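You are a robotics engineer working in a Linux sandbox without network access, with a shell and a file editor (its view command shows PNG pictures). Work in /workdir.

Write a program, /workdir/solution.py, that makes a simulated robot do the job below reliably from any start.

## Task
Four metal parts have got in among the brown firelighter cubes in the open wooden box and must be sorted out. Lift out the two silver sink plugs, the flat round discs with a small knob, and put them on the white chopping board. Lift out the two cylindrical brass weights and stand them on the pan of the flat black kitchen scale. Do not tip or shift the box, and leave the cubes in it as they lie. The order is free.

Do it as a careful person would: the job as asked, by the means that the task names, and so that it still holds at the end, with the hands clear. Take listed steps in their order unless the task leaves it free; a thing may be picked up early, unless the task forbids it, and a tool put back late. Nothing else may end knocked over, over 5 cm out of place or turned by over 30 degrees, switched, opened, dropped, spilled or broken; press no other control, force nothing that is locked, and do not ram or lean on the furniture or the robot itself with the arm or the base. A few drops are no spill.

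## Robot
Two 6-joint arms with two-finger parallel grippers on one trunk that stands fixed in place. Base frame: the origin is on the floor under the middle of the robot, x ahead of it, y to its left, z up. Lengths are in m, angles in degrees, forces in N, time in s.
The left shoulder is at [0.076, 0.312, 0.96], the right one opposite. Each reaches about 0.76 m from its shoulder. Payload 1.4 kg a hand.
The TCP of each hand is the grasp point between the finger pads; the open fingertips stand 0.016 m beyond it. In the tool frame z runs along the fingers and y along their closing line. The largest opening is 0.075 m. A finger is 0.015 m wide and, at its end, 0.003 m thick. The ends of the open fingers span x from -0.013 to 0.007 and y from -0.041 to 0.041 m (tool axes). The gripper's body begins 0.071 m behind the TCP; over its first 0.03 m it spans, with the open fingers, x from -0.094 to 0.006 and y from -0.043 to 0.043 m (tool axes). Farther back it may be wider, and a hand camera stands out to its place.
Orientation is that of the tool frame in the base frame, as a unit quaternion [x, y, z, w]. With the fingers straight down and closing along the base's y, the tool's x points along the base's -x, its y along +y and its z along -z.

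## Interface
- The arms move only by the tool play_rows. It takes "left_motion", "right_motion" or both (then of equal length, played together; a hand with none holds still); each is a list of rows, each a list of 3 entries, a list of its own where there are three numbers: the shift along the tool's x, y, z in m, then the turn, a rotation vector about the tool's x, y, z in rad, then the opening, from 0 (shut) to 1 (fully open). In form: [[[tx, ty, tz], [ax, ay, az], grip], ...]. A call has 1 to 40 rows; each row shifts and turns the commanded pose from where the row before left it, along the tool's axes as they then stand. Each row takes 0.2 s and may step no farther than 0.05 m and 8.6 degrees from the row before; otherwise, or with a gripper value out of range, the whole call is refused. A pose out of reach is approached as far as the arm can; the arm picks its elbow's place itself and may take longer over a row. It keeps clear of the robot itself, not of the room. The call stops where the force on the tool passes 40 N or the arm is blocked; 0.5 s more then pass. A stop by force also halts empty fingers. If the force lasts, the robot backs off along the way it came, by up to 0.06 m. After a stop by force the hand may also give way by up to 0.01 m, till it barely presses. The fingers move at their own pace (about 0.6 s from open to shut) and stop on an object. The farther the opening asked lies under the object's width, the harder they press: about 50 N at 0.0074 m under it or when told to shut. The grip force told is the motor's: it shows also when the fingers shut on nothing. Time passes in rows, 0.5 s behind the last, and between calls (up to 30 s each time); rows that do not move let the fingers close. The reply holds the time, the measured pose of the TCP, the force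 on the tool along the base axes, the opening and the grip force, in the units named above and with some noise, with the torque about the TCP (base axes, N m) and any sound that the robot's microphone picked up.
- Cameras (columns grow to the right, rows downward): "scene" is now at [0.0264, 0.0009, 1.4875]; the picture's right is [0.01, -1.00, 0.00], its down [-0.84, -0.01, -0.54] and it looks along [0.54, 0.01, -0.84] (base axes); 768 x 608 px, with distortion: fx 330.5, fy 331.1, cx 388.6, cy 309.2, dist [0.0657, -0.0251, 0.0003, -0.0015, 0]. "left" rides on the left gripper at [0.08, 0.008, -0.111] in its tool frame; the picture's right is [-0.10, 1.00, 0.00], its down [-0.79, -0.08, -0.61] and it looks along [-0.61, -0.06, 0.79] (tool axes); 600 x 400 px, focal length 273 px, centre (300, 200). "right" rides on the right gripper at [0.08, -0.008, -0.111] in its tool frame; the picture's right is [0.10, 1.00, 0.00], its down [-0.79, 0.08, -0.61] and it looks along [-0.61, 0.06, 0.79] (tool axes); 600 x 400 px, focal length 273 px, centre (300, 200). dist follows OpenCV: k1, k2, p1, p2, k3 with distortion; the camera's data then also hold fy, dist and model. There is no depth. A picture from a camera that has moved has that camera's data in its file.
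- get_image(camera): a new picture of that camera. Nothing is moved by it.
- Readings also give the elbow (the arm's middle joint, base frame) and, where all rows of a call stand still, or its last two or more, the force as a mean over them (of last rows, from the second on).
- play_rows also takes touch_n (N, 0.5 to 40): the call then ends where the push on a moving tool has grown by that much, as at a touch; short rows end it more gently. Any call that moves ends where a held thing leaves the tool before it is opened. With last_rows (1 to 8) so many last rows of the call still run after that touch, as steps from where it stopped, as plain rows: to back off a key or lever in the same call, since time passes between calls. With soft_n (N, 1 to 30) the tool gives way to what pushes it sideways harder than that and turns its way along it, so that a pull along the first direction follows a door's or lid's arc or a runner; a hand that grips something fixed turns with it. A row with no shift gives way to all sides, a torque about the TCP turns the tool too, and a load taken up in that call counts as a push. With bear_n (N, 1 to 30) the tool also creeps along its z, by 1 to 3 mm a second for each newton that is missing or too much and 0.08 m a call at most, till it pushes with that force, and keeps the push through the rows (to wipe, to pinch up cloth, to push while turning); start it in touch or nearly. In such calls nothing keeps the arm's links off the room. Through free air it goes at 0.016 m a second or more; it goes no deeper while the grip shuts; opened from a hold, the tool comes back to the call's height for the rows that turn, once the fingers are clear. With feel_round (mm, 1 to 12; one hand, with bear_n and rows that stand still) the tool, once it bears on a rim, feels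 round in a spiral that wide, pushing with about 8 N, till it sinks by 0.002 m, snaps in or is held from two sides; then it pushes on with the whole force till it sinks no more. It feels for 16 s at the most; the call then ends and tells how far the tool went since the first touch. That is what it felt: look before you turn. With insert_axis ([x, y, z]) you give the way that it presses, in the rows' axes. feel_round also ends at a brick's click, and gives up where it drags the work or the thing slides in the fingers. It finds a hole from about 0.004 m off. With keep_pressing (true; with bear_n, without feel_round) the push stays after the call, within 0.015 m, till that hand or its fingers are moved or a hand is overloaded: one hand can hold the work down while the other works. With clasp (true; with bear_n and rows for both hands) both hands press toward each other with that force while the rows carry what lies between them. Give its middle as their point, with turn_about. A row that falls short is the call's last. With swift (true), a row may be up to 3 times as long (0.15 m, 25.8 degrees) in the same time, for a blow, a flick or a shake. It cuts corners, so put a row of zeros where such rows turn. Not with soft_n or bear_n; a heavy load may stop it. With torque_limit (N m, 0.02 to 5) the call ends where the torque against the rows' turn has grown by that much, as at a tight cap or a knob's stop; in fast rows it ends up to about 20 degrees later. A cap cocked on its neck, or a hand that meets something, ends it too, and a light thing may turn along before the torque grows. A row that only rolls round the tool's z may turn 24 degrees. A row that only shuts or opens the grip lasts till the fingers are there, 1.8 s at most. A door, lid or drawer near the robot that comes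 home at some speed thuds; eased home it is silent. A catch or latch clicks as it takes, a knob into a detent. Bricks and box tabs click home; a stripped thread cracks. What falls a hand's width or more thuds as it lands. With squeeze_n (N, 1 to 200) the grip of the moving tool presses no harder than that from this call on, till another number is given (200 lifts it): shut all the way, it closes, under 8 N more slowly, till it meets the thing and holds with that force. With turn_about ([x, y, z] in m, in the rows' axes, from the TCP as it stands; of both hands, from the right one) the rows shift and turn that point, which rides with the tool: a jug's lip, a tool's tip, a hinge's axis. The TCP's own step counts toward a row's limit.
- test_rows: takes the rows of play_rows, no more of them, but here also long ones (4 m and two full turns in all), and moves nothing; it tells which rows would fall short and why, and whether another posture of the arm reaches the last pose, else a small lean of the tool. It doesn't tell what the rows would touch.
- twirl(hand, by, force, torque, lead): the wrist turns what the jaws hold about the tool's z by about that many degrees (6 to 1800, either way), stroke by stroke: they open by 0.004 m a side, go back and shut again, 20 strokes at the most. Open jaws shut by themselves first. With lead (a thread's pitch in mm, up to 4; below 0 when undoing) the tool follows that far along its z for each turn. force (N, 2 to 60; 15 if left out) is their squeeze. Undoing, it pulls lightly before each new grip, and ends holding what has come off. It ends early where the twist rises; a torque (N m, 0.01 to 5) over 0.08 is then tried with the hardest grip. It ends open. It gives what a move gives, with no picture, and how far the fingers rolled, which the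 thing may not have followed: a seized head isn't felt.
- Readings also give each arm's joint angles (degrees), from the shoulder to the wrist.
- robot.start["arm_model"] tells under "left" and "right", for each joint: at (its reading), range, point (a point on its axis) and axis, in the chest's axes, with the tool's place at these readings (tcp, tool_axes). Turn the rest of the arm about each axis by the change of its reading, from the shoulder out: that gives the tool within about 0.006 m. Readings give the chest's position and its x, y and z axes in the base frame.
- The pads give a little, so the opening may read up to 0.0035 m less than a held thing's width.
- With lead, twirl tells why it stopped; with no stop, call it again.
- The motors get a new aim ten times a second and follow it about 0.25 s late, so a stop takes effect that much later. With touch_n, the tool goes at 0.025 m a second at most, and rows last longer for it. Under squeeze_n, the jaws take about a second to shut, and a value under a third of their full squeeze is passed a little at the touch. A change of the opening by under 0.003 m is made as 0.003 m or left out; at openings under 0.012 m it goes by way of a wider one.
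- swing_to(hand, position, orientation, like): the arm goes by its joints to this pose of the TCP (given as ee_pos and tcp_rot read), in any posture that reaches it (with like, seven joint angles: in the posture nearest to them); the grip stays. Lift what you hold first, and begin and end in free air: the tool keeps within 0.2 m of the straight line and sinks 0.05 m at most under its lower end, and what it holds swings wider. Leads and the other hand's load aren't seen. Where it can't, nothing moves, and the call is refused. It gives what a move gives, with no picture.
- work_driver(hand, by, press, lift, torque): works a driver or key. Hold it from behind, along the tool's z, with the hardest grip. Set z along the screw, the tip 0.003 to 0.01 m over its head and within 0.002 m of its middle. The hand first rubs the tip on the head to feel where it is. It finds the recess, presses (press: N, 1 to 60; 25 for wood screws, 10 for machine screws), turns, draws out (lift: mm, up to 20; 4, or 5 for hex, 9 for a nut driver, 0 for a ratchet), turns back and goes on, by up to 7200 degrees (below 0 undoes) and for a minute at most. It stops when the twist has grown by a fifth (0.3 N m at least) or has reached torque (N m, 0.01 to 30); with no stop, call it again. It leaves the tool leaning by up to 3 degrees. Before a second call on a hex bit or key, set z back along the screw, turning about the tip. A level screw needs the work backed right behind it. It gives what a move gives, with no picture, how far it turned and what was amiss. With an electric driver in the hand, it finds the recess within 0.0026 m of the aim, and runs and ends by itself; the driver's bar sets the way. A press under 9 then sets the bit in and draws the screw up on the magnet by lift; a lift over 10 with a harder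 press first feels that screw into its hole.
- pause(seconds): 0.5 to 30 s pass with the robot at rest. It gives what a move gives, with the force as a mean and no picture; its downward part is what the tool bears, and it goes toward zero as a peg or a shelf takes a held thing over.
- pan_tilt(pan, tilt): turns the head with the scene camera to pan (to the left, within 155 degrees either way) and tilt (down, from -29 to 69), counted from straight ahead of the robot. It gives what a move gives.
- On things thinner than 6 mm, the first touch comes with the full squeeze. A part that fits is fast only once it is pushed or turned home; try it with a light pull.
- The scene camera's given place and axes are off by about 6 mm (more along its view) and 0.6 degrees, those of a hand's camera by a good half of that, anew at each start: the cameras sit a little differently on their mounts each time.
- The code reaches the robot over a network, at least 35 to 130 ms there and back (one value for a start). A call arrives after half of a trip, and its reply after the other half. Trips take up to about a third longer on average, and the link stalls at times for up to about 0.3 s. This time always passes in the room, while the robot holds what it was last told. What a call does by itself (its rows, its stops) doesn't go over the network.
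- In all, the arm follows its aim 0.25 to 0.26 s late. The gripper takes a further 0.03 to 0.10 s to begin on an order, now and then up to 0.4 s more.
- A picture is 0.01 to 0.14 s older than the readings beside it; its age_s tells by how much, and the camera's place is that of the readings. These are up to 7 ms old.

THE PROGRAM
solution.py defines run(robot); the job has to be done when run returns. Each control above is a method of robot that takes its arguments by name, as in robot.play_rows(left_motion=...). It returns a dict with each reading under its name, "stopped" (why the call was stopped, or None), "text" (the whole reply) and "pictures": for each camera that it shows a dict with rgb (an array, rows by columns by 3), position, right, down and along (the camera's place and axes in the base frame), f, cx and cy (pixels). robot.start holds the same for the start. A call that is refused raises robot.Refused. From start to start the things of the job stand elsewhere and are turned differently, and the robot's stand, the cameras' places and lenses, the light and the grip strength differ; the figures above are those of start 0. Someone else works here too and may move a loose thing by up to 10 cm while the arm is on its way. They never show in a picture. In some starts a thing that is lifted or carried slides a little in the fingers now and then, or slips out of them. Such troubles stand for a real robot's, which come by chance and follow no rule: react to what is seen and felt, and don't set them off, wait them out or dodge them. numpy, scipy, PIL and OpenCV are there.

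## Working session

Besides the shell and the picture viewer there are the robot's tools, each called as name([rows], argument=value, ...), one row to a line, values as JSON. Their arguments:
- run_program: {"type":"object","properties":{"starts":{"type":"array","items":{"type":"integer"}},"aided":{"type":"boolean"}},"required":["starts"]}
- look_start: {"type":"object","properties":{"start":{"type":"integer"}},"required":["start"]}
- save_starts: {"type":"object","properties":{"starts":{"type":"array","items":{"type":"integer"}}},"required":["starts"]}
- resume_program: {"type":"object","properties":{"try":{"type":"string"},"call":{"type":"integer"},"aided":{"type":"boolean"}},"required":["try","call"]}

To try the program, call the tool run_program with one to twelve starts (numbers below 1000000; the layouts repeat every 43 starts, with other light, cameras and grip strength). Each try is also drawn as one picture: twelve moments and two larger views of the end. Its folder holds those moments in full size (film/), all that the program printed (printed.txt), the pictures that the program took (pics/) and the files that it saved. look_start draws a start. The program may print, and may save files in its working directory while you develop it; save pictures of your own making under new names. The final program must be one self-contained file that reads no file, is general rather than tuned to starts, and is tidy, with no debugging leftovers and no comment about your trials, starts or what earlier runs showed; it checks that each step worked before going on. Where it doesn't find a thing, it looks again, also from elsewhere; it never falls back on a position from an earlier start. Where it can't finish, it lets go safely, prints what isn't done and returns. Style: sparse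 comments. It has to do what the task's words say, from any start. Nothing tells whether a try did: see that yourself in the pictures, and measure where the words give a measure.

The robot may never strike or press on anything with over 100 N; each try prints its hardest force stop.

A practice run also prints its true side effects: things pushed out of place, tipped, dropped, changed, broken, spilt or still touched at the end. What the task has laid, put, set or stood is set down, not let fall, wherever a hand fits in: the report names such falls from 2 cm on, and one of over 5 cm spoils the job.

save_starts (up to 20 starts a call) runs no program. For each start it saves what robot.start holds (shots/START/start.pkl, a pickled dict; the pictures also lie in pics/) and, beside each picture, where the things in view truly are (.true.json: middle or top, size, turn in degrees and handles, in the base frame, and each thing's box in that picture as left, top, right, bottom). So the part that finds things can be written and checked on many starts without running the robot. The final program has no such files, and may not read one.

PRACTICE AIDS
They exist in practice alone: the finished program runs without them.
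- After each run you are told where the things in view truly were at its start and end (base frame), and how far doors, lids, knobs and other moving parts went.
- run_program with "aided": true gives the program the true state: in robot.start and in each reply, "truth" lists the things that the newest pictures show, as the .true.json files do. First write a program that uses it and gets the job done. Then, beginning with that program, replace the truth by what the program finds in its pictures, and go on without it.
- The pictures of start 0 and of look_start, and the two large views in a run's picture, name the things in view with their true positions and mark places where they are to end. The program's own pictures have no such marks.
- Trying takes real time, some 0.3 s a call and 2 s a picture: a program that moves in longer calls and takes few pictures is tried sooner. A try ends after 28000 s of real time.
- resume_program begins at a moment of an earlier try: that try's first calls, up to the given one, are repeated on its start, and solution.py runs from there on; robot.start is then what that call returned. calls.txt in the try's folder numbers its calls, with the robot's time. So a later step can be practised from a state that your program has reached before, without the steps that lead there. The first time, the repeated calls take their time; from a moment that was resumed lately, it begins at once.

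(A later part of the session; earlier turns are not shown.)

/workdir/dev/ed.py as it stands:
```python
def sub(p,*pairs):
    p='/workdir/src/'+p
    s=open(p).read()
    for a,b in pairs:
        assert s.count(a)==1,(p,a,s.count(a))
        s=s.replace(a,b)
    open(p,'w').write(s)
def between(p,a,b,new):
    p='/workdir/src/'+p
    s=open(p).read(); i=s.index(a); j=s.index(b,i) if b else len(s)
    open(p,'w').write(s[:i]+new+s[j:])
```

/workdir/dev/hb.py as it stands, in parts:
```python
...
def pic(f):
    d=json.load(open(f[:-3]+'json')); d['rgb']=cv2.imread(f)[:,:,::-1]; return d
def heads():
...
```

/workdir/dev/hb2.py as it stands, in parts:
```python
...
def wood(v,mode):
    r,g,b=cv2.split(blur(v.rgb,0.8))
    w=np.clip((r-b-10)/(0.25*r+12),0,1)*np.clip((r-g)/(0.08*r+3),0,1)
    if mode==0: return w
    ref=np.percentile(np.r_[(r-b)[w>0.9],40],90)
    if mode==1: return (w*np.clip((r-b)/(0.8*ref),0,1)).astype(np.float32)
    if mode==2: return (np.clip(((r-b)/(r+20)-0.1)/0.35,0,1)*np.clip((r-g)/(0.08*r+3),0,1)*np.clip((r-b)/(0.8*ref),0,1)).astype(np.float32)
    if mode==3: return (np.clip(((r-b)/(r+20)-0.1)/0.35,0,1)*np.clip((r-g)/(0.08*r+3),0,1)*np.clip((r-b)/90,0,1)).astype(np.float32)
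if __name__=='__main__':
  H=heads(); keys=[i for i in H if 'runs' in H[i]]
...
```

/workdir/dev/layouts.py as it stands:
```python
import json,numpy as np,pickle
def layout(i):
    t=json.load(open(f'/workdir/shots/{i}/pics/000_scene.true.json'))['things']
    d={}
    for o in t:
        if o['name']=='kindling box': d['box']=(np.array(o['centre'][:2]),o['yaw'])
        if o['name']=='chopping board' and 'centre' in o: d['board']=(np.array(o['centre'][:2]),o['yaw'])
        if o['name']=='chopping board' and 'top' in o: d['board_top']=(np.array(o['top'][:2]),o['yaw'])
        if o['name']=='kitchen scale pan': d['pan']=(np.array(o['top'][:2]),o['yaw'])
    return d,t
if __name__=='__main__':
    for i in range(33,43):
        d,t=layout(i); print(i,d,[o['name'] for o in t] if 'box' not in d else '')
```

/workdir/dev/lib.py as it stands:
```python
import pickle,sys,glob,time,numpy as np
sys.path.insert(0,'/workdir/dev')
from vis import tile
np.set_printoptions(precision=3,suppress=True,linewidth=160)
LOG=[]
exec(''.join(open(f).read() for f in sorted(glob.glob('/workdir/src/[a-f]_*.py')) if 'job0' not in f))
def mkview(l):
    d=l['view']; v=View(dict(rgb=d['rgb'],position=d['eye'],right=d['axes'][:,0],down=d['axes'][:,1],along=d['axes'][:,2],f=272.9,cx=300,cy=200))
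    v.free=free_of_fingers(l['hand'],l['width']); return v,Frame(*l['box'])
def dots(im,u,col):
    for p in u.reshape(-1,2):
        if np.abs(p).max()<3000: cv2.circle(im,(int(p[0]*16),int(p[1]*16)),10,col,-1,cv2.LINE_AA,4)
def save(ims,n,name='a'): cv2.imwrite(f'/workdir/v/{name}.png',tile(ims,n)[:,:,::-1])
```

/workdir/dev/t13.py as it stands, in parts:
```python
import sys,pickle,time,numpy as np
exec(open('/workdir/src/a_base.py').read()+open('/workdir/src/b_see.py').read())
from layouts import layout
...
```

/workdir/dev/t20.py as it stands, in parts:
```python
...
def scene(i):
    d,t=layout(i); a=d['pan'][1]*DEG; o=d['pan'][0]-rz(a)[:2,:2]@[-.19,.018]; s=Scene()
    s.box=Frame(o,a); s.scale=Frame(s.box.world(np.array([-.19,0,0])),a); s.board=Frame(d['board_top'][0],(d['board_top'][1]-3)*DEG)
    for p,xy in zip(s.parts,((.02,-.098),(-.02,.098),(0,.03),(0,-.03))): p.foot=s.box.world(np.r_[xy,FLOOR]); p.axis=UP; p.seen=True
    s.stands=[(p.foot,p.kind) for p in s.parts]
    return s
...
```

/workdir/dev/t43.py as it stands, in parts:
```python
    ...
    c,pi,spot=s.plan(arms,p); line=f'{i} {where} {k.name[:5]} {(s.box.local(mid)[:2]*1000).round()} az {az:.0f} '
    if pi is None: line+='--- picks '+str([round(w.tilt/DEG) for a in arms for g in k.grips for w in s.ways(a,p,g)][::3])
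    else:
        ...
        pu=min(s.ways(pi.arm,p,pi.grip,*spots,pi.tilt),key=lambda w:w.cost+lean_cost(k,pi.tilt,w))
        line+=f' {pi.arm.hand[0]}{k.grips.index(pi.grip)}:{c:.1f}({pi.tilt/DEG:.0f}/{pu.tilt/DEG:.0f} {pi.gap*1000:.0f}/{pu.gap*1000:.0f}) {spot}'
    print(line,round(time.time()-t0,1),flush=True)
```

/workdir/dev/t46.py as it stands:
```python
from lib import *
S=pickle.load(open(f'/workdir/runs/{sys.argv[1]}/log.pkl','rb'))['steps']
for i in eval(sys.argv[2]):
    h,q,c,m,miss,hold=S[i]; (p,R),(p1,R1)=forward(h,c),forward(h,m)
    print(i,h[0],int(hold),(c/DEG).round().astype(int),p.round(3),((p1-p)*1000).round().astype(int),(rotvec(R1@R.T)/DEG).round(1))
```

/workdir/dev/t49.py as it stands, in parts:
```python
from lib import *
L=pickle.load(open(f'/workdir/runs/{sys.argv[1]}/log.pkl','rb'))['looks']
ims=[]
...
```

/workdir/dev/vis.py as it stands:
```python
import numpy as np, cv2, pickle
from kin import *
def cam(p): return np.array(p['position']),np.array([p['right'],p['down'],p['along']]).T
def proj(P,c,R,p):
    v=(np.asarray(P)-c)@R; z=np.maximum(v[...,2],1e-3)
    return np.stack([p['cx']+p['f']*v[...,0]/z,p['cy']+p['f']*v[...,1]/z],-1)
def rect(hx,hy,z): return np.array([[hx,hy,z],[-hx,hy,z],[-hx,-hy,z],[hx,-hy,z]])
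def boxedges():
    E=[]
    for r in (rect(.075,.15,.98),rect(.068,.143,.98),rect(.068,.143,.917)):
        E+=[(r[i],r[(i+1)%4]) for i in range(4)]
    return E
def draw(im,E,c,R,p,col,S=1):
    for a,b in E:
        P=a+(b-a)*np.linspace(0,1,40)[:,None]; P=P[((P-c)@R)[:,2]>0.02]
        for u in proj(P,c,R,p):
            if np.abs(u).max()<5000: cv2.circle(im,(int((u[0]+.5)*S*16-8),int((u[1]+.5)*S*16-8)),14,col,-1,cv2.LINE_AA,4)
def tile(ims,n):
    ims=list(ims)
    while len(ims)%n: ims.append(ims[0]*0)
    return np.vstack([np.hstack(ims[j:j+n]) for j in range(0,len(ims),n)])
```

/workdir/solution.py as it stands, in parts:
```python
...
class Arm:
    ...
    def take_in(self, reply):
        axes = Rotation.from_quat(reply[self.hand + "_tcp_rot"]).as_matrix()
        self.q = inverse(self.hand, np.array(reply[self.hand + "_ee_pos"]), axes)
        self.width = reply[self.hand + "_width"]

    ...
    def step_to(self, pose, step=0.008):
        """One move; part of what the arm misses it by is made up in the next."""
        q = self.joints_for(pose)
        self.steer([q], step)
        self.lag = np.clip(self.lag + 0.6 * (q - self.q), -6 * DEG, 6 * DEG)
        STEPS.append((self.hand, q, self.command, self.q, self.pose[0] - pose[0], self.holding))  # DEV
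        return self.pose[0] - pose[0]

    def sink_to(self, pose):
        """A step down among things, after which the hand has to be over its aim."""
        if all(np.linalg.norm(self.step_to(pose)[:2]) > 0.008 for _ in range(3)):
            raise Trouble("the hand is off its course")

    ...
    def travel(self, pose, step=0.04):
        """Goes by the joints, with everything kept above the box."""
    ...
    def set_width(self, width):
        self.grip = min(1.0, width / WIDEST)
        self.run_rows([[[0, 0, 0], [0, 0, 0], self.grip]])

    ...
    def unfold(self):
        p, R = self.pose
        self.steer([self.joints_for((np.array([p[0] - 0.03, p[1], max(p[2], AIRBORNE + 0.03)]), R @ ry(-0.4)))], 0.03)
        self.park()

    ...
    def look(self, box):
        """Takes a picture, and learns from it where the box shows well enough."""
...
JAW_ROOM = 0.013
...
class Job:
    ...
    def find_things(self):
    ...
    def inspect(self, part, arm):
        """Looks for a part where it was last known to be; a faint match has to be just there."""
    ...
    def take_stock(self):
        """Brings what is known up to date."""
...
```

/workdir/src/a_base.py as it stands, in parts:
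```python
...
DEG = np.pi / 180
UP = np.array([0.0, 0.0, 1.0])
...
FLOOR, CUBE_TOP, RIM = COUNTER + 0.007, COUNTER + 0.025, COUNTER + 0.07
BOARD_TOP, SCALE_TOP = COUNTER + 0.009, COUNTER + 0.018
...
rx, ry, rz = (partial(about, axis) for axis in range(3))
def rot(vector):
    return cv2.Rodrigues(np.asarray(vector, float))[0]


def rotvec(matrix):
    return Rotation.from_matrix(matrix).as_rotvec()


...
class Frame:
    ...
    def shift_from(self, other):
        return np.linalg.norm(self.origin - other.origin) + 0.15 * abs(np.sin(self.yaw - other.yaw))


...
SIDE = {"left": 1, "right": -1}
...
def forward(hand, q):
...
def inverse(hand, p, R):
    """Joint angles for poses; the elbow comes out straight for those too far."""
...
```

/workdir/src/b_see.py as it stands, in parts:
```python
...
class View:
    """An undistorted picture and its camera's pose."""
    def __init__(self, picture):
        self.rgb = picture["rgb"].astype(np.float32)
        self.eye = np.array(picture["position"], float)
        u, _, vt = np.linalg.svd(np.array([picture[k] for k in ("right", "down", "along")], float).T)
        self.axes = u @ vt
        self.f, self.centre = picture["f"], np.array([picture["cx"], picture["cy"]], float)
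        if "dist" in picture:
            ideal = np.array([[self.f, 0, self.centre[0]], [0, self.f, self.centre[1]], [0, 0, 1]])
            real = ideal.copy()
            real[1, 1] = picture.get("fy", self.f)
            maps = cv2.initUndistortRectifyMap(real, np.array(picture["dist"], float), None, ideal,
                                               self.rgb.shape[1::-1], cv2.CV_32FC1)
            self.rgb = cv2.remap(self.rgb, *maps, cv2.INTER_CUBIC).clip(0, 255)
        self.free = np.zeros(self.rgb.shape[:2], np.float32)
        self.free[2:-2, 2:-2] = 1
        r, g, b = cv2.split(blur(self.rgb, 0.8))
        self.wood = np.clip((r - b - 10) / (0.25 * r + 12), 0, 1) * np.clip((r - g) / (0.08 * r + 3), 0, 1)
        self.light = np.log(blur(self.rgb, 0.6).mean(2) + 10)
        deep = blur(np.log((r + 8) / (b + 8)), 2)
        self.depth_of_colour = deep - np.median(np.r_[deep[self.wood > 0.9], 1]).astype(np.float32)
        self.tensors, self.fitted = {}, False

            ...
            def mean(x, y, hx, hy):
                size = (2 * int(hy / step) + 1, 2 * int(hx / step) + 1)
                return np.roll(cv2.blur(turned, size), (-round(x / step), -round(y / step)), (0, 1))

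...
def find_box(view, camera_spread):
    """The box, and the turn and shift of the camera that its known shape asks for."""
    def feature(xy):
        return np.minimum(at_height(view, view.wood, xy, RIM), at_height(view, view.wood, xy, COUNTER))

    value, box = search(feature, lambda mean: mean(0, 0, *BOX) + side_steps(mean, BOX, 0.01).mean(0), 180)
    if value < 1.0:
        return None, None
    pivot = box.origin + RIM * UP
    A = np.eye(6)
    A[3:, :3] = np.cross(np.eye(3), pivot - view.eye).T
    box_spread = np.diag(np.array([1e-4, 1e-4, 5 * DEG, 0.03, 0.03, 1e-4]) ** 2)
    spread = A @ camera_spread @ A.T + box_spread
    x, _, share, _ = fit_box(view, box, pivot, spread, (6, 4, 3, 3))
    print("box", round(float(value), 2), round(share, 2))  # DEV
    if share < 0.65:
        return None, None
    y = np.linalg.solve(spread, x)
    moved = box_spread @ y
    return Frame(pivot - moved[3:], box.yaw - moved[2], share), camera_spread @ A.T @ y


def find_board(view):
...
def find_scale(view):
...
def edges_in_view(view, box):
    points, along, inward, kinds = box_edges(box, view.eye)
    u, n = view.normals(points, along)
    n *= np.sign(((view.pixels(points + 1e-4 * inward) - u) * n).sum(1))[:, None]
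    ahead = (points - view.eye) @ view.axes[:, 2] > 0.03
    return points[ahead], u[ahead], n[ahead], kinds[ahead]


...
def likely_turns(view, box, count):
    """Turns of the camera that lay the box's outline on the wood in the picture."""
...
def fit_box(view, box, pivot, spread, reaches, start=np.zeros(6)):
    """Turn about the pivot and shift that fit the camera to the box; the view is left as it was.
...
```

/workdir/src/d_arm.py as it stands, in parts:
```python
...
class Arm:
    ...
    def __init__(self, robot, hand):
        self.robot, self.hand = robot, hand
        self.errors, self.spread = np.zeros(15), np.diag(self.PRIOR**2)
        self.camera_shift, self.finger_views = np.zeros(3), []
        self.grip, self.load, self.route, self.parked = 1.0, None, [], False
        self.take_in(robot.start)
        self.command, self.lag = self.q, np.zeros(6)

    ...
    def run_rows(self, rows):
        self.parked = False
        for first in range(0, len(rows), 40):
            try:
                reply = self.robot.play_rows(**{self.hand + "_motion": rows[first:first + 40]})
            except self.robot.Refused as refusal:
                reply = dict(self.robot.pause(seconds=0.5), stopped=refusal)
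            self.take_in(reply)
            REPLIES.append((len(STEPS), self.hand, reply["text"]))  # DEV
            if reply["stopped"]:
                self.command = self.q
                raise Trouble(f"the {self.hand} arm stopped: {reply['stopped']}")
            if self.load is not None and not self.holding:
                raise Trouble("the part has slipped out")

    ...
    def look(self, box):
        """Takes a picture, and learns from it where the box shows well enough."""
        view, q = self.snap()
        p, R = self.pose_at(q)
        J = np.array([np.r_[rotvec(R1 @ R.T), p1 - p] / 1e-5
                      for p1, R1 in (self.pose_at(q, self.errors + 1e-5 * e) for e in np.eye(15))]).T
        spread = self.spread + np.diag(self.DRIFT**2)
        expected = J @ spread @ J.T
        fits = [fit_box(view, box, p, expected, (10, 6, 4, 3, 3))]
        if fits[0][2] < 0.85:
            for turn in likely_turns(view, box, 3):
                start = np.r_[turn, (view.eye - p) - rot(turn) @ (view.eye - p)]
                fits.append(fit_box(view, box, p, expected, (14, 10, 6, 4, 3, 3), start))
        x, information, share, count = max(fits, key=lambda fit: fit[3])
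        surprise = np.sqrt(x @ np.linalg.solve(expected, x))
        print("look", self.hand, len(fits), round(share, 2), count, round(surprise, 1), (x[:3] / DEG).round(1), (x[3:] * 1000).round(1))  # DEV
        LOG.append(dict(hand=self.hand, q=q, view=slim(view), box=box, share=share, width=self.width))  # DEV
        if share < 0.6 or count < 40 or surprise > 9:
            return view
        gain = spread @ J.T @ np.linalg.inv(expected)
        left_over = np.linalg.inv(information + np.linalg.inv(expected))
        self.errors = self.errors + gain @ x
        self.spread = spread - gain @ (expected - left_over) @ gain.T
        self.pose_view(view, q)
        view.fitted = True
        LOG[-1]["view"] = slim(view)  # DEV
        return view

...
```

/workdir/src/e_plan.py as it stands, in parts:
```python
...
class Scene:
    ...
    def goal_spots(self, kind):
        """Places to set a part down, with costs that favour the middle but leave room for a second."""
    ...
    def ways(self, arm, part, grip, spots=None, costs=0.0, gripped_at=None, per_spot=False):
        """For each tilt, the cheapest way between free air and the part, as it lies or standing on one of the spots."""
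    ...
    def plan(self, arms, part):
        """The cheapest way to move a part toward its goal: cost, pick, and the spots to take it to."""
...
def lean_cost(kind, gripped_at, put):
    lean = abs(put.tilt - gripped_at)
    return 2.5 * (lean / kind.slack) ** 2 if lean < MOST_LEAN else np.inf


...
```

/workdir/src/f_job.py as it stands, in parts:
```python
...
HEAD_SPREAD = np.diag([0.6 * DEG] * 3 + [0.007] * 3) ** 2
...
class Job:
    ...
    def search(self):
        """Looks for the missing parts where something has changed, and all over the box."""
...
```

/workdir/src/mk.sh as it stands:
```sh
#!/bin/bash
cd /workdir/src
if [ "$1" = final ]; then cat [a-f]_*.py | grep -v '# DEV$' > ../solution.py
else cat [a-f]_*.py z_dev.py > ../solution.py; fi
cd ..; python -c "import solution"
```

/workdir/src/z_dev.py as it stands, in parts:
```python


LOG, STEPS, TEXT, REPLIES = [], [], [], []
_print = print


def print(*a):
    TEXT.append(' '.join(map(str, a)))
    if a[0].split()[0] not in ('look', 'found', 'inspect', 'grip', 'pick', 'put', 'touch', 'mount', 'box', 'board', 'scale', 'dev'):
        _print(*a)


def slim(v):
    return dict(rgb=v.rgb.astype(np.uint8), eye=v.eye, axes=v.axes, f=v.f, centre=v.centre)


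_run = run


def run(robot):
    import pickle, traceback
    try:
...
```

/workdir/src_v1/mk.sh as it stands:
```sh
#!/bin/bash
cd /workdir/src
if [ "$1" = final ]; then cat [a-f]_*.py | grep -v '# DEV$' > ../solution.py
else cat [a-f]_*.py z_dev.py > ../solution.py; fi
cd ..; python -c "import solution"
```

```bash
cd /workdir/dev; python - <<'E'
s=open('hb2.py').read()
s=s.replace("if __name__","""    sat=(r-b)/(r+20); hue=np.clip((r-g)/(0.08*r+3),0,1)
    if mode==4:
        w=np.clip((sat-0.2)/0.3,0,1)*hue
    if mode in (5,6):
        top=np.percentile(np.r_[sat[(r-b>45)&(hue>.9)],.5],90)
        w=np.clip((sat/top-(0.4 if mode==5 else .3))/0.35,0,1)*hue
    ref=np.percentile(np.r_[(r-b)[w>0.9],40],90)
    return (w*np.clip((r-b)/(0.8*ref),0,1)).astype(np.float32)
if __name__""")
open('hb2.py','w').write(s)
E
cd ..; python - <<'E'
import sys; sys.path.insert(0,'dev')
from ed import *
sub('b_see.py',("    if value < 1.0:\n","    if value < 0.6:\n"))
E
cd dev; (timeout 570 python hb2.py 4,6 '[(1,1,1),(1.1,.95,.8),(.9,1,1.15)]' > /tmp/a.txt &  timeout 570 python hb2.py 5,2 '[(1,1,1),(1.1,.95,.8),(.9,1,1.15)]' > /tmp/b.txt; wait); cat /tmp/a.txt /tmp/b.txt
```

```text
4 (1, 1, 1) 33 share [0.77 0.94 0.98 1.   1.   1.  ] value [1.14 1.16 1.42] []
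4 (1.1, 0.95, 0.8) 33 share [0.   0.78 0.95 0.99 1.   1.  ] value [1.03 1.06 1.38] [(16, 9000, 0)]
4 (0.9, 1, 1.15) 33 share [0.77 0.9  0.94 0.98 1.   1.  ] value [1.09 1.1  1.36] []
6 (1, 1, 1) 33 share [0.77 0.94 0.98 1.   1.   1.  ] value [1.16 1.17 1.46] []
6 (1.1, 0.95, 0.8) 33 share [0.   0.   0.   0.   0.87 1.  ] value [1.22 1.24 1.54] [(15, 9000, 0), (16, 9000, 0), (44, 9000, 0), (46, 9000, 0), (50, 9000, 0), (52, 9000, 0), (54, 9000, 0)]
6 (0.9, 1, 1.15) 33 share [0.77 0.89 0.94 0.99 1.   1.  ] value [1.15 1.15 1.42] []
5 (1, 1, 1) 33 share [0.78 0.94 0.98 1.   1.   1.  ] value [1.14 1.15 1.39] []
5 (1.1, 0.95, 0.8) 33 share [0.   0.   0.78 0.96 1.   1.  ] value [1.19 1.24 1.53] [(16, 9000, 0), (54, 9000, 0)]
5 (0.9, 1, 1.15) 33 share [0.77 0.9  0.93 0.94 0.98 1.  ] value [1.01 1.04 1.3 ] []
2 (1, 1, 1) 33 share [0.77 0.94 0.98 1.   1.   1.  ] value [1.1  1.14 1.42] []
2 (1.1, 0.95, 0.8) 33 share [0.   0.79 0.95 0.99 1.   1.  ] value [1.15 1.23 1.53] [(16, 9000, 0)]
2 (0.9, 1, 1.15) 33 share [0.77 0.94 0.98 0.99 1.   1.  ] value [1.15 1.15 1.42] []
```

```bash
cd /workdir/dev; cat > hb3.py <<'E'
from hb2 import *
rng=np.random.default_rng(0); res=[]
S=np.diag([2.5*DEG]*3+[.008]*3)**2
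runs=sorted(glob.glob('/workdir/runs/02[3679]*/log.pkl'))[int(sys.argv[1])::2]
for f in runs:
    L=[l for l in pickle.load(open(f,'rb'))['looks'] if l['hand'] in SIDE]; 
    sel=[L[i] for i in rng.choice(len(L),12,replace=False)]; row=[]
    for l in sel:
        v,box=mkview(l); eye,axes=v.eye,v.axes; turn=rng.normal(0,1.8*DEG,3); sh=rng.normal(0,.005,3); out=[]
        for mode in (0,4):
            v.wood=wood(v,mode); v.eye,v.axes=eye+sh,rot(turn)@axes; p=v.eye
            fits=[fit_box(v,box,p,S,(10,6,4,3,3))]
            if fits[0][2]<.85:
                for t in likely_turns(v,box,3): fits.append(fit_box(v,box,p,S,(14,10,6,4,3,3),np.r_[t,0,0,0]))
            x,_,share,n=max(fits,key=lambda f:f[3])
            R=rot(x[:3])@v.axes; e=v.eye+x[3:]; c=box.origin+RIM*UP
            out+=[share,n,*(((c-e)@R-(c-eye)@axes)*1000)]
        row.append(out)
    row=np.array(row); res.append(row)
    print(f.split('/')[3],'share',row[:,0].mean().round(2),row[:,5].mean().round(2),'min',row[:,0].min().round(2),row[:,5].min().round(2),'diff',np.median(row[:,7:]-row[:,2:5],0).round(2),'big',(np.linalg.norm(row[:,2:5],axis=1)>4).sum(),(np.linalg.norm(row[:,7:],axis=1)>4).sum(),flush=True)
E
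(timeout 570 python hb3.py 0 > /tmp/a.txt &  timeout 570 python hb3.py 1 > /tmp/b.txt; wait); cat /tmp/a.txt /tmp/b.txt
```

```text
023_start10 share 0.95 0.97 min 0.89 0.94 diff [-0.    0.   -0.02] big 1 1
023_start14 share 0.93 0.96 min 0.8 0.83 diff [-0.   -0.01  0.  ] big 1 2
023_start16 share 0.9 0.94 min 0.61 0.86 diff [-0.   -0.01 -0.01] big 1 1
023_start18 share 0.94 0.96 min 0.81 0.87 diff [-0.   -0.01  0.  ] big 0 0
026_start22 share 0.89 0.88 min 0.68 0.61 diff [-0.    0.03 -0.  ] big 4 4
026_start44 share 0.88 0.95 min 0.7 0.86 diff [ 0.   -0.    0.01] big 2 2
026_start46 share 0.95 0.97 min 0.79 0.81 diff [-0.   -0.01  0.  ] big 1 0
027_start46 share 0.96 0.96 min 0.82 0.84 diff [-0.01 -0.    0.  ] big 1 2
027_start50 share 0.97 0.94 min 0.93 0.84 diff [ 0.01 -0.01  0.03] big 5 5
027_start52 share 0.97 0.96 min 0.92 0.9 diff [-0.01 -0.02  0.01] big 0 0
029_start25 share 0.92 0.91 min 0.74 0.68 diff [ 0.02 -0.03  0.02] big 2 3
029_start53 share 0.95 0.94 min 0.87 0.78 diff [-0.    0.    0.03] big 1 1
029_start57 share 0.95 0.95 min 0.81 0.82 diff [-0.   -0.01  0.01] big 1 1
029_start59 share 0.92 0.89 min 0.52 0.58 diff [-0.01 -0.01  0.01] big 2 0
023_start13 share 0.92 0.96 min 0.79 0.89 diff [-0.01 -0.01  0.01] big 0 0
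023_start15 share 0.92 0.94 min 0.86 0.89 diff [-0.    0.02 -0.02] big 2 1
023_start17 share 0.98 0.97 min 0.87 0.89 diff [ 0.01 -0.01  0.  ] big 0 0
023_start8 share 0.94 0.96 min 0.83 0.87 diff [-0.   -0.   -0.02] big 1 1
026_start25 share 0.89 0.93 min 0.64 0.83 diff [ 0.   -0.01  0.02] big 1 2
026_start45 share 0.95 0.94 min 0.89 0.88 diff [-0.   -0.01  0.01] big 1 1
026_start47 share 0.93 0.96 min 0.82 0.86 diff [ 0.04 -0.   -0.  ] big 3 3
027_start48 share 0.91 0.91 min 0.75 0.76 diff [ 0.   -0.01  0.02] big 1 1
027_start51 share 0.93 0.95 min 0.88 0.89 diff [-0.   -0.    0.01] big 2 1
027_start56 share 0.96 0.98 min 0.92 0.93 diff [0.01 0.   0.  ] big 0 0
029_start49 share 0.92 0.94 min 0.76 0.83 diff [ 0.01 -0.01 -0.  ] big 1 1
029_start54 share 0.75 0.74 min 0.43 0.38 diff [ 0.04 -0.07  0.1 ] big 10 11
029_start58 share 0.92 0.94 min 0.8 0.85 diff [-0.01  0.01 -0.03] big 2 2
029_start60 share 0.94 0.97 min 0.81 0.86 diff [-0.   -0.01  0.01] big 0 0
```

```bash
cd /workdir; python - <<'E'
import sys; sys.path.insert(0,'dev')
from ed import *
sub('b_see.py',("""        self.wood = np.clip((r - b - 10) / (0.25 * r + 12), 0, 1) * np.clip((r - g) / (0.08 * r + 3), 0, 1)
""","""        brown = np.clip(((r - b) / (r + 20) - 0.2) / 0.3, 0, 1) * np.clip((r - g) / (0.08 * r + 3), 0, 1)
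        vivid = 0.8 * float(np.percentile(np.r_[(r - b)[brown > 0.9], 40], 90))
        self.wood = brown * np.clip((r - b) / vivid, 0, 1)
"""),("deep[self.wood > 0.9]","deep[brown > 0.9]"),("    if share < 0.65:\n","    if share < 0.74:\n"))
E
cd dev; cat > t50.py <<'E'
from lib import *
L=[l for l in pickle.load(open(f'/workdir/runs/{sys.argv[1]}/log.pkl','rb'))['looks'] if l['hand'] in SIDE]
ims=[];S=np.diag([2.5*DEG]*3+[.015]*3)**2
for i in eval(sys.argv[2]):
    l=L[i]; v,box=mkview(l); p=v.eye
    fits=[fit_box(v,box,p,S,(10,6,4,3,3))]+[fit_box(v,box,p,S,(14,10,6,4,3,3),np.r_[t,0,0,0]) for t in likely_turns(v,box,3)]
    x,_,share,n=max(fits,key=lambda f:f[3]); im=v.rgb.astype(np.uint8)
    dots(im,edges_in_view(v,box)[1],(255,0,0))
    v.axes,v.eye=rot(x[:3])@v.axes,v.eye+x[3:]
    dots(im,edges_in_view(v,box)[1],(0,255,0)); ims.append(im[:290]); print(i,l['hand'],round(l['share'],2),round(share,2),(x[:3]/DEG).round(1),(x[3:]*1000).round())
save(ims,2)
E
python t50.py 029_start54 '[0,1,2,3,4,12]'
```

```text
0 left 0.75 0.98 [-1.8 -0.1 -0.6] [ 2. 24. -7.]
1 left 0.45 0.95 [-1.6  0.3 -1.3] [ 0. 22. -5.]
2 left 0.61 0.98 [-1.8  0.4 -1. ] [ 2. 24. -2.]
3 left 0.7 0.98 [-1.6  0.2 -0.7] [ 1. 23. -2.]
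4 right 0.96 0.97 [-0.  0. -0.] [ 0. -0.  0.]
12 left 0.63 0.99 [-1.1  0.3 -0.4] [  2. -25.  -2.]
```

View /workdir/v/a.png

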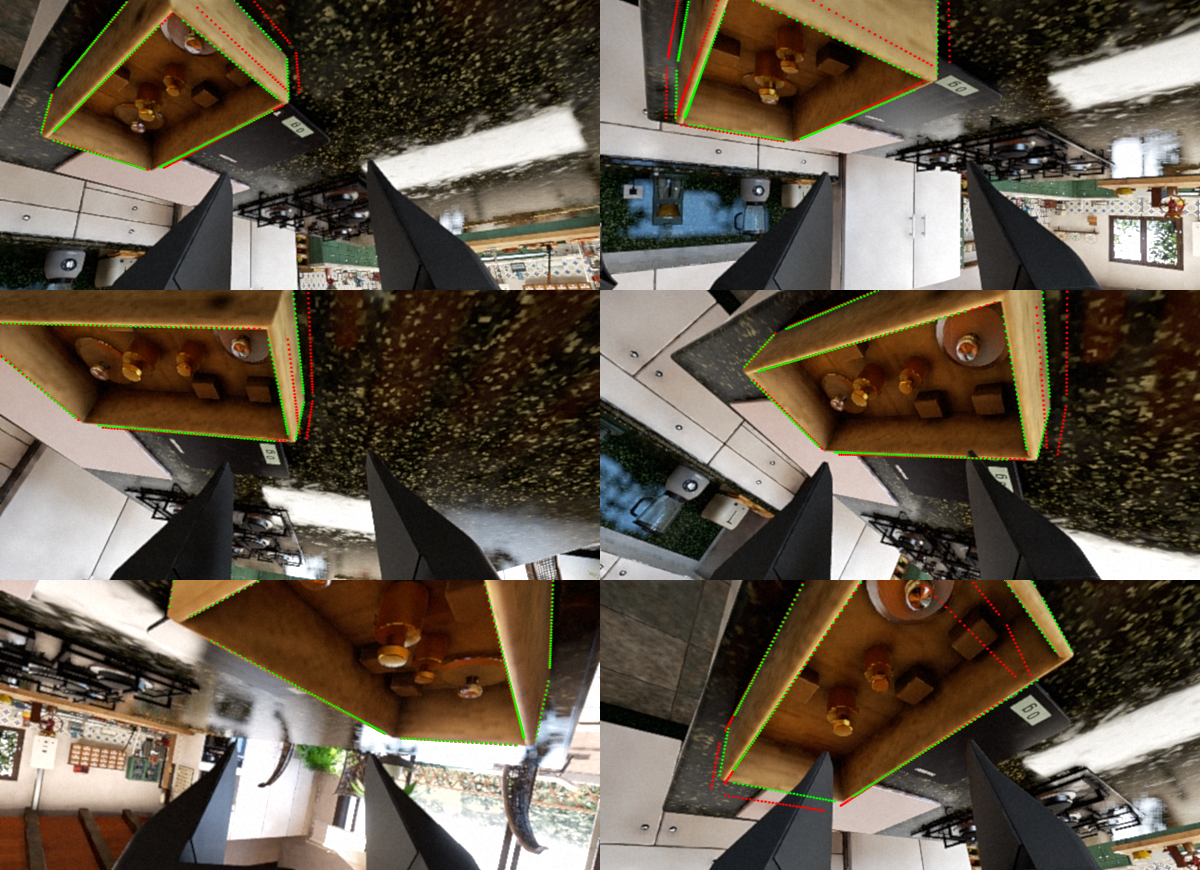

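```bash
cd /workdir/dev; python t46.py 029_start25 'range(314,326)'; python - <<'E'
import pickle
from lib import *
R=pickle.load(open('/workdir/runs/029_start25/replies.pkl','rb'))
S=pickle.load(open('/workdir/runs/029_start25/log.pkl','rb'))['steps']
import re
for n,h,t in R:
    if 317<=n<=321:
        g=lambda k: eval(re.search(h+k+r': (.*)',t).group(1))
        c=S[n-1][2]; p,Rc=forward(h,c)
        print(n,'out of' in t,g('_width'),((np.array(g('_ee_pos'))-p)*1000).round(),(rotvec(Rotation.from_quat(g('_tcp_rot')).as_matrix()@Rc.T)/DEG).round(1))
E
```

```text
314 l 1 [48 57 29 50 90 -1] [ 0.474 -0.158  0.976] [-3  1  2] [ 0.2 -0.2 -0.3]
315 l 1 [48 58 28 50 90 -1] [ 0.474 -0.158  0.967] [-3  1  2] [ 0.3 -0.1 -0.2]
316 l 1 [48 57 34 47 90 -1] [ 0.475 -0.158  0.96 ] [-2 -1  6] [ 0.1 -0.2 -0.3]
317 l 1 [48 55 38 43 90 -1] [ 0.475 -0.157  0.951] [ 1 -4 14] [-1.3 -1.5 -0.3]
318 l 1 [48 55 40 43 90 -1] [ 0.472 -0.155  0.942] [ 3 -8 22] [-2.7 -2.5 -0.3]
319 l 0 [48 57 31 49 90 -2] [ 0.472 -0.157  0.97 ] [-2  1 -8] [-2.2 -1.7 -0.2]
320 l 0 [48 60 25 55 90 -2] [ 0.468 -0.151  0.959] [-2  1  6] [-3.2 -2.6 -0.1]
321 l 0 [48 59 29 52 90 -2] [ 0.469 -0.152  0.955] [-2  0  8] [-3.3 -2.8 -0.1]
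322 l 0 [48 58 28 53 90 -2] [ 0.469 -0.152  0.967] [-2  0 -5] [-2.4 -2.2 -0. ]
323 l 0 [48 58 26 54 90 -2] [ 0.469 -0.152  0.979] [-2  1 -7] [-2.1 -2.   0. ]
324 l 0 [48 55 29 51 90 -2] [ 0.47  -0.153  0.991] [ -3   2 -10] [-1.5 -1.6 -0. ]
325 l 0 [48 55 27 53 90 -2] [ 0.47  -0.153  1.002] [ -2   2 -10] [-1.8 -1.8 -0.1]
317 False 0.0202 [ 1. -3.  5.] [-1.3 -1.5 -0.2]
318 False 0.0202 [ 1. -6. 12.] [-1.8 -1.7 -0.3]
319 True 0.0332 [ 3. -8. 24.] [-2.7 -2.6 -0.3]
319 False 0.0332 [-3. -1. 20.] [-2.9 -2.7 -0.5]
320 False 0.0332 [-7.  7. -6.] [-0.5 -0.4 -0. ]
321 False 0.0332 [-1. -1.  5.] [-3.6 -3.1 -0.1]
```

```bash
cd /workdir; python - <<'E'
import sys; sys.path.insert(0,'dev')
from ed import *
sub('d_arm.py',
("""            if self.load is not None and not self.holding:
""","""            if "out of reach" in reply["text"]:  # the robot then aims for the axes that the hand has
                self.command = inverse(self.hand, forward(self.hand, self.command)[0], forward(self.hand, self.q)[1])
            if self.load is not None and not self.holding:
"""),
("""        self.errors, self.spread = np.zeros(15), np.diag(self.PRIOR**2)
""","""        self.errors, self.spread, self.misfits = np.zeros(15), np.diag(self.PRIOR**2), 0
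"""),
("""        spread = self.spread + np.diag(self.DRIFT**2)
""","""        spread = self.spread + np.diag((self.DRIFT if self.misfits < 3 else self.PRIOR) ** 2)
"""),
("""        if share < 0.6 or count < 40 or surprise > 9:
""","""        self.misfits = 0 if share > 0.75 and surprise < 9 else self.misfits + 1
        if share < 0.6 or count < 40 or surprise > 9:
"""))
E
src/mk.sh; cd dev; cat > hb4.py <<'E'
from hb import *
G=find_box.__globals__
H=heads()
for i in list(H)[int(sys.argv[1])::2]:
    v=View(pic(H[i])); s=scene(i%43); log=[]; G['print']=lambda *a:log.append(a)
    b,bo,sc=find_box(v,HEAD_SPREAD)[0],find_board(v),find_scale(v)
    e=[round(f.shift_from(t)*1000) if f else None for f,t in ((b,s.box),(bo,s.board),(sc,s.scale))]
    if any(x is None or x>25 for x in e): print(i,'run' if 'runs' in H[i] else 'shot',e,[l[1:] for l in log],flush=True)
E
(timeout 570 python hb4.py 0 > /tmp/a.txt &  timeout 570 python hb4.py 1 > /tmp/b.txt; wait); cat /tmp/a.txt /tmp/b.txt
```

```text
12 run [12, 26, 45] [(1.16, np.float64(1.0)), (2.11,), (1.97,)]
125 shot [9, 26, 31] [(1.32, np.float64(1.0)), (2.13,), (2.61,)]
131 shot [20, 29, 22] [(1.34, np.float64(1.0)), (1.6,), (2.44,)]
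54 run [7, 28, 28] [(1.14, np.float64(1.0)), (1.89,), (2.36,)]
```

```bash
cd /workdir/dev; cat > t51.py <<'E'
from t20 import *
for i,xy,z,yaw in ((17,(44,-18),FLOOR,-109),(23,(10,-38),FLOOR,61),(14,(34,57),FLOOR,113),(21,(190,16),SCALE_TOP,-116),(16,(231,-61),SCALE_TOP,-12)):
  for sg in (-90,90):
    s=scene(i); p=s.parts[3]; k=p.kind
    for q in s.parts: q.seen=0
    axis=rz((yaw+sg)*DEG)[:,0]; mid=s.box.origin+np.r_[np.array(xy)/1000,z+k.radius]
    p.foot,p.axis,p.seen=mid-axis*k.height/2,axis,1
    c,pi,spot=s.plan(arms,p); line=f'{i} az {yaw+sg} '
    if pi is None: line+='--- picks '+str(sorted({round(w.tilt/DEG/5)*5 for a in arms for g in k.grips for w in s.ways(a,p,g)}))
    else:
        spots=s.goal_spots(k) if spot is None else (spot[None],0)
        pu=min(s.ways(pi.arm,p,pi.grip,*spots,pi.tilt),key=lambda w:w.cost+lean_cost(k,pi.tilt,w))
        line+=f' {pi.arm.hand[0]}{k.grips.index(pi.grip)}:{c:.1f}({pi.tilt/DEG:.0f}/{pu.tilt/DEG:.0f} {pi.gap*1000:.0f}/{pu.gap*1000:.0f}) {spot}'
    print(line,flush=True)
E
python t51.py
```

```text
17 az -199  r2:23.2(91/68 10/3) None
17 az -19 --- picks [110, 115, 120, 125, 130]
23 az -29 --- picks [-85, 105, 110, 115, 120, 125, 130, 135, 140, 145, 150]
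23 az 151 --- picks [-80, -75, -70, -65, -60, -55, -50, -45, -40, -35]
14 az 23 --- picks [-90, 105, 110, 115, 120, 125, 130, 135, 140, 150]
14 az 203  l2:22.4(90/66 16/9) None
21 az -206 --- picks [-65, -60, -55, -50, -45, -40, -35]
21 az -26 --- picks [125, 130, 135, 140, 145]
16 az -102  r0:30.4(-32/2 8/15) [ 0.357 -0.08   0.91 ]
16 az 78  l2:22.5(93/66 26/9) None
```

```bash
cd /workdir; cat > dev/exp4.py <<'E'


def _run(robot):
    job=Job(robot); scene=job.scene
    for arm in job.arms: arm.unfold()
    job.find_things(); job.take_stock()
    part=scene.parts[2]; part.dropped=True; arm=job.arms[0]; job.inspect(part,arm); grip=part.kind.grips[2]
    part.foot=part.foot+0.004*UP
    ways=scene.ways(arm,part,grip)
    way=min(ways,key=lambda w:w.cost+(w.poses[0][1][2,1]/0.15)**2)
    _print(len(ways),round(way.cost,1),round(way.tilt/DEG),way.poses[0][1][2].round(2),round(way.gap,4))
    arm.set_width(way.grip[1] + JAW_ROOM); arm.travel(way.poses[-1]); arm.route = way.poses
    arm.step_to(way.poses[-1]); arm.step_to(way.poses[-1]); arm.look(scene.box)
    for pose in way.poses[::-1]: arm.sink_to(pose)
    for _ in range(3): miss=arm.step_to(way.poses[0])
    def tell(tag):
        r=robot.get_image(camera='left'); r2=robot.pause(seconds=0.5)
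        _print(tag,r2['left_width'],r2['left_finger_force'],[(t['centre'],t['tilt']) for t in r['truth'] if t['name'].startswith('two')],arm.pose[0].round(3))
    def squeeze(n):
        arm.grip=0.0; arm.take_in(robot.play_rows(left_motion=[[[0,0,0],[0,0,0],0.0]],squeeze_n=n))
    tell('before'); squeeze(4); tell('shut')
    try:
        for k in range(1,7):
            arm.step_to(way.poses[k])
            if k>3: tell(k)
        for n in (3,2,1.5):
            squeeze(n); tell(n)
    except Trouble as t: _print(t)
E
cat src/[a-f]_*.py src/z_dev.py dev/exp4.py > solution.py; python -c "import solution"
```

```text
(no output)
```

resume_program(try="021_start20", call=62, aided=true)

```text
start 20: the program ran to its end; ended at 136 s after 30 calls; force stops 0; side effects: weight200 tipped; weight200 was dropped, not set down; picture: runs/032_start20/film.png
truly, at the start (base frame, m): plug middle [0.47, 0.281, 0.93], turned 90.0 degrees; chopping board top [0.694, -0.183, 0.919], turned 101.0 degrees; plug middle [0.51, 0.085, 0.93], turned 90.0 degrees; two hundred gram weight middle [0.49, 0.153, 0.94], turned 90.0 degrees; kitchen scale pan top [0.68, 0.165, 0.928], turned -180.0 degrees; hundred gram weight middle [0.49, 0.213, 0.935], turned 90.0 degrees; firelighter cube middle [0.445, 0.153, 0.926], turned 90.0 degrees; kindling box middle [0.49, 0.183, 0.945], turned -180.0 degrees; firelighter cube middle [0.535, 0.283, 0.926], turned 90.0 degrees; firelighter cube middle [0.535, 0.213, 0.926], turned 90.0 degrees; kitchen scale tare button middle [0.625, 0.269, 0.929], slid to -0.0 (shut 0.0, open 0.002); kitchen scale middle [0.68, 0.183, 0.919], turned -180.0 degrees
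truly, at the end (base frame, m): plug middle [0.47, 0.281, 0.93], turned 90.0 degrees; chopping board top [0.694, -0.183, 0.919], turned 101.0 degrees; plug middle [0.509, 0.083, 0.93], turned 92.0 degrees; two hundred gram weight middle [0.536, 0.125, 0.932], turned 51.0 degrees; kitchen scale pan top [0.68, 0.165, 0.928], turned -180.0 degrees; hundred gram weight middle [0.49, 0.213, 0.935], turned 90.0 degrees; kindling box middle [0.49, 0.183, 0.945], turned -180.0 degrees; firelighter cube middle [0.535, 0.213, 0.926], turned 90.0 degrees; firelighter cube middle [0.535, 0.283, 0.926], turned 90.0 degrees; kitchen scale middle [0.68, 0.183, 0.919], turned -180.0 degrees
truly, parts that move: kitchen scale tare button slides from 0 (shut) to 2 (open) mm: -0 at the start, -0 to -0 on the way, -0 at the end
ValueError: min() iterable argument is empty
```

```bash
cd /workdir; cat src/mk.sh; wc -l src/*.py; ls; ls runs 2>/dev/null | tail -5
```

```text
#!/bin/bash
cd /workdir/src
if [ "$1" = final ]; then cat [a-f]_*.py | grep -v '# DEV$' > ../solution.py
else cat [a-f]_*.py z_dev.py > ../solution.py; fi
cd ..; python -c "import solution"
  175 src/a_base.py
  259 src/b_see.py
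  167 src/c_parts.py
  263 src/d_arm.py
  236 src/e_plan.py
  253 src/f_job.py
   29 src/z_dev.py
 1382 total
dev
pics
runs
shots
solution.py
src
src_v1
start0
v
029_start57
029_start58
029_start59
029_start60
032_start20
```

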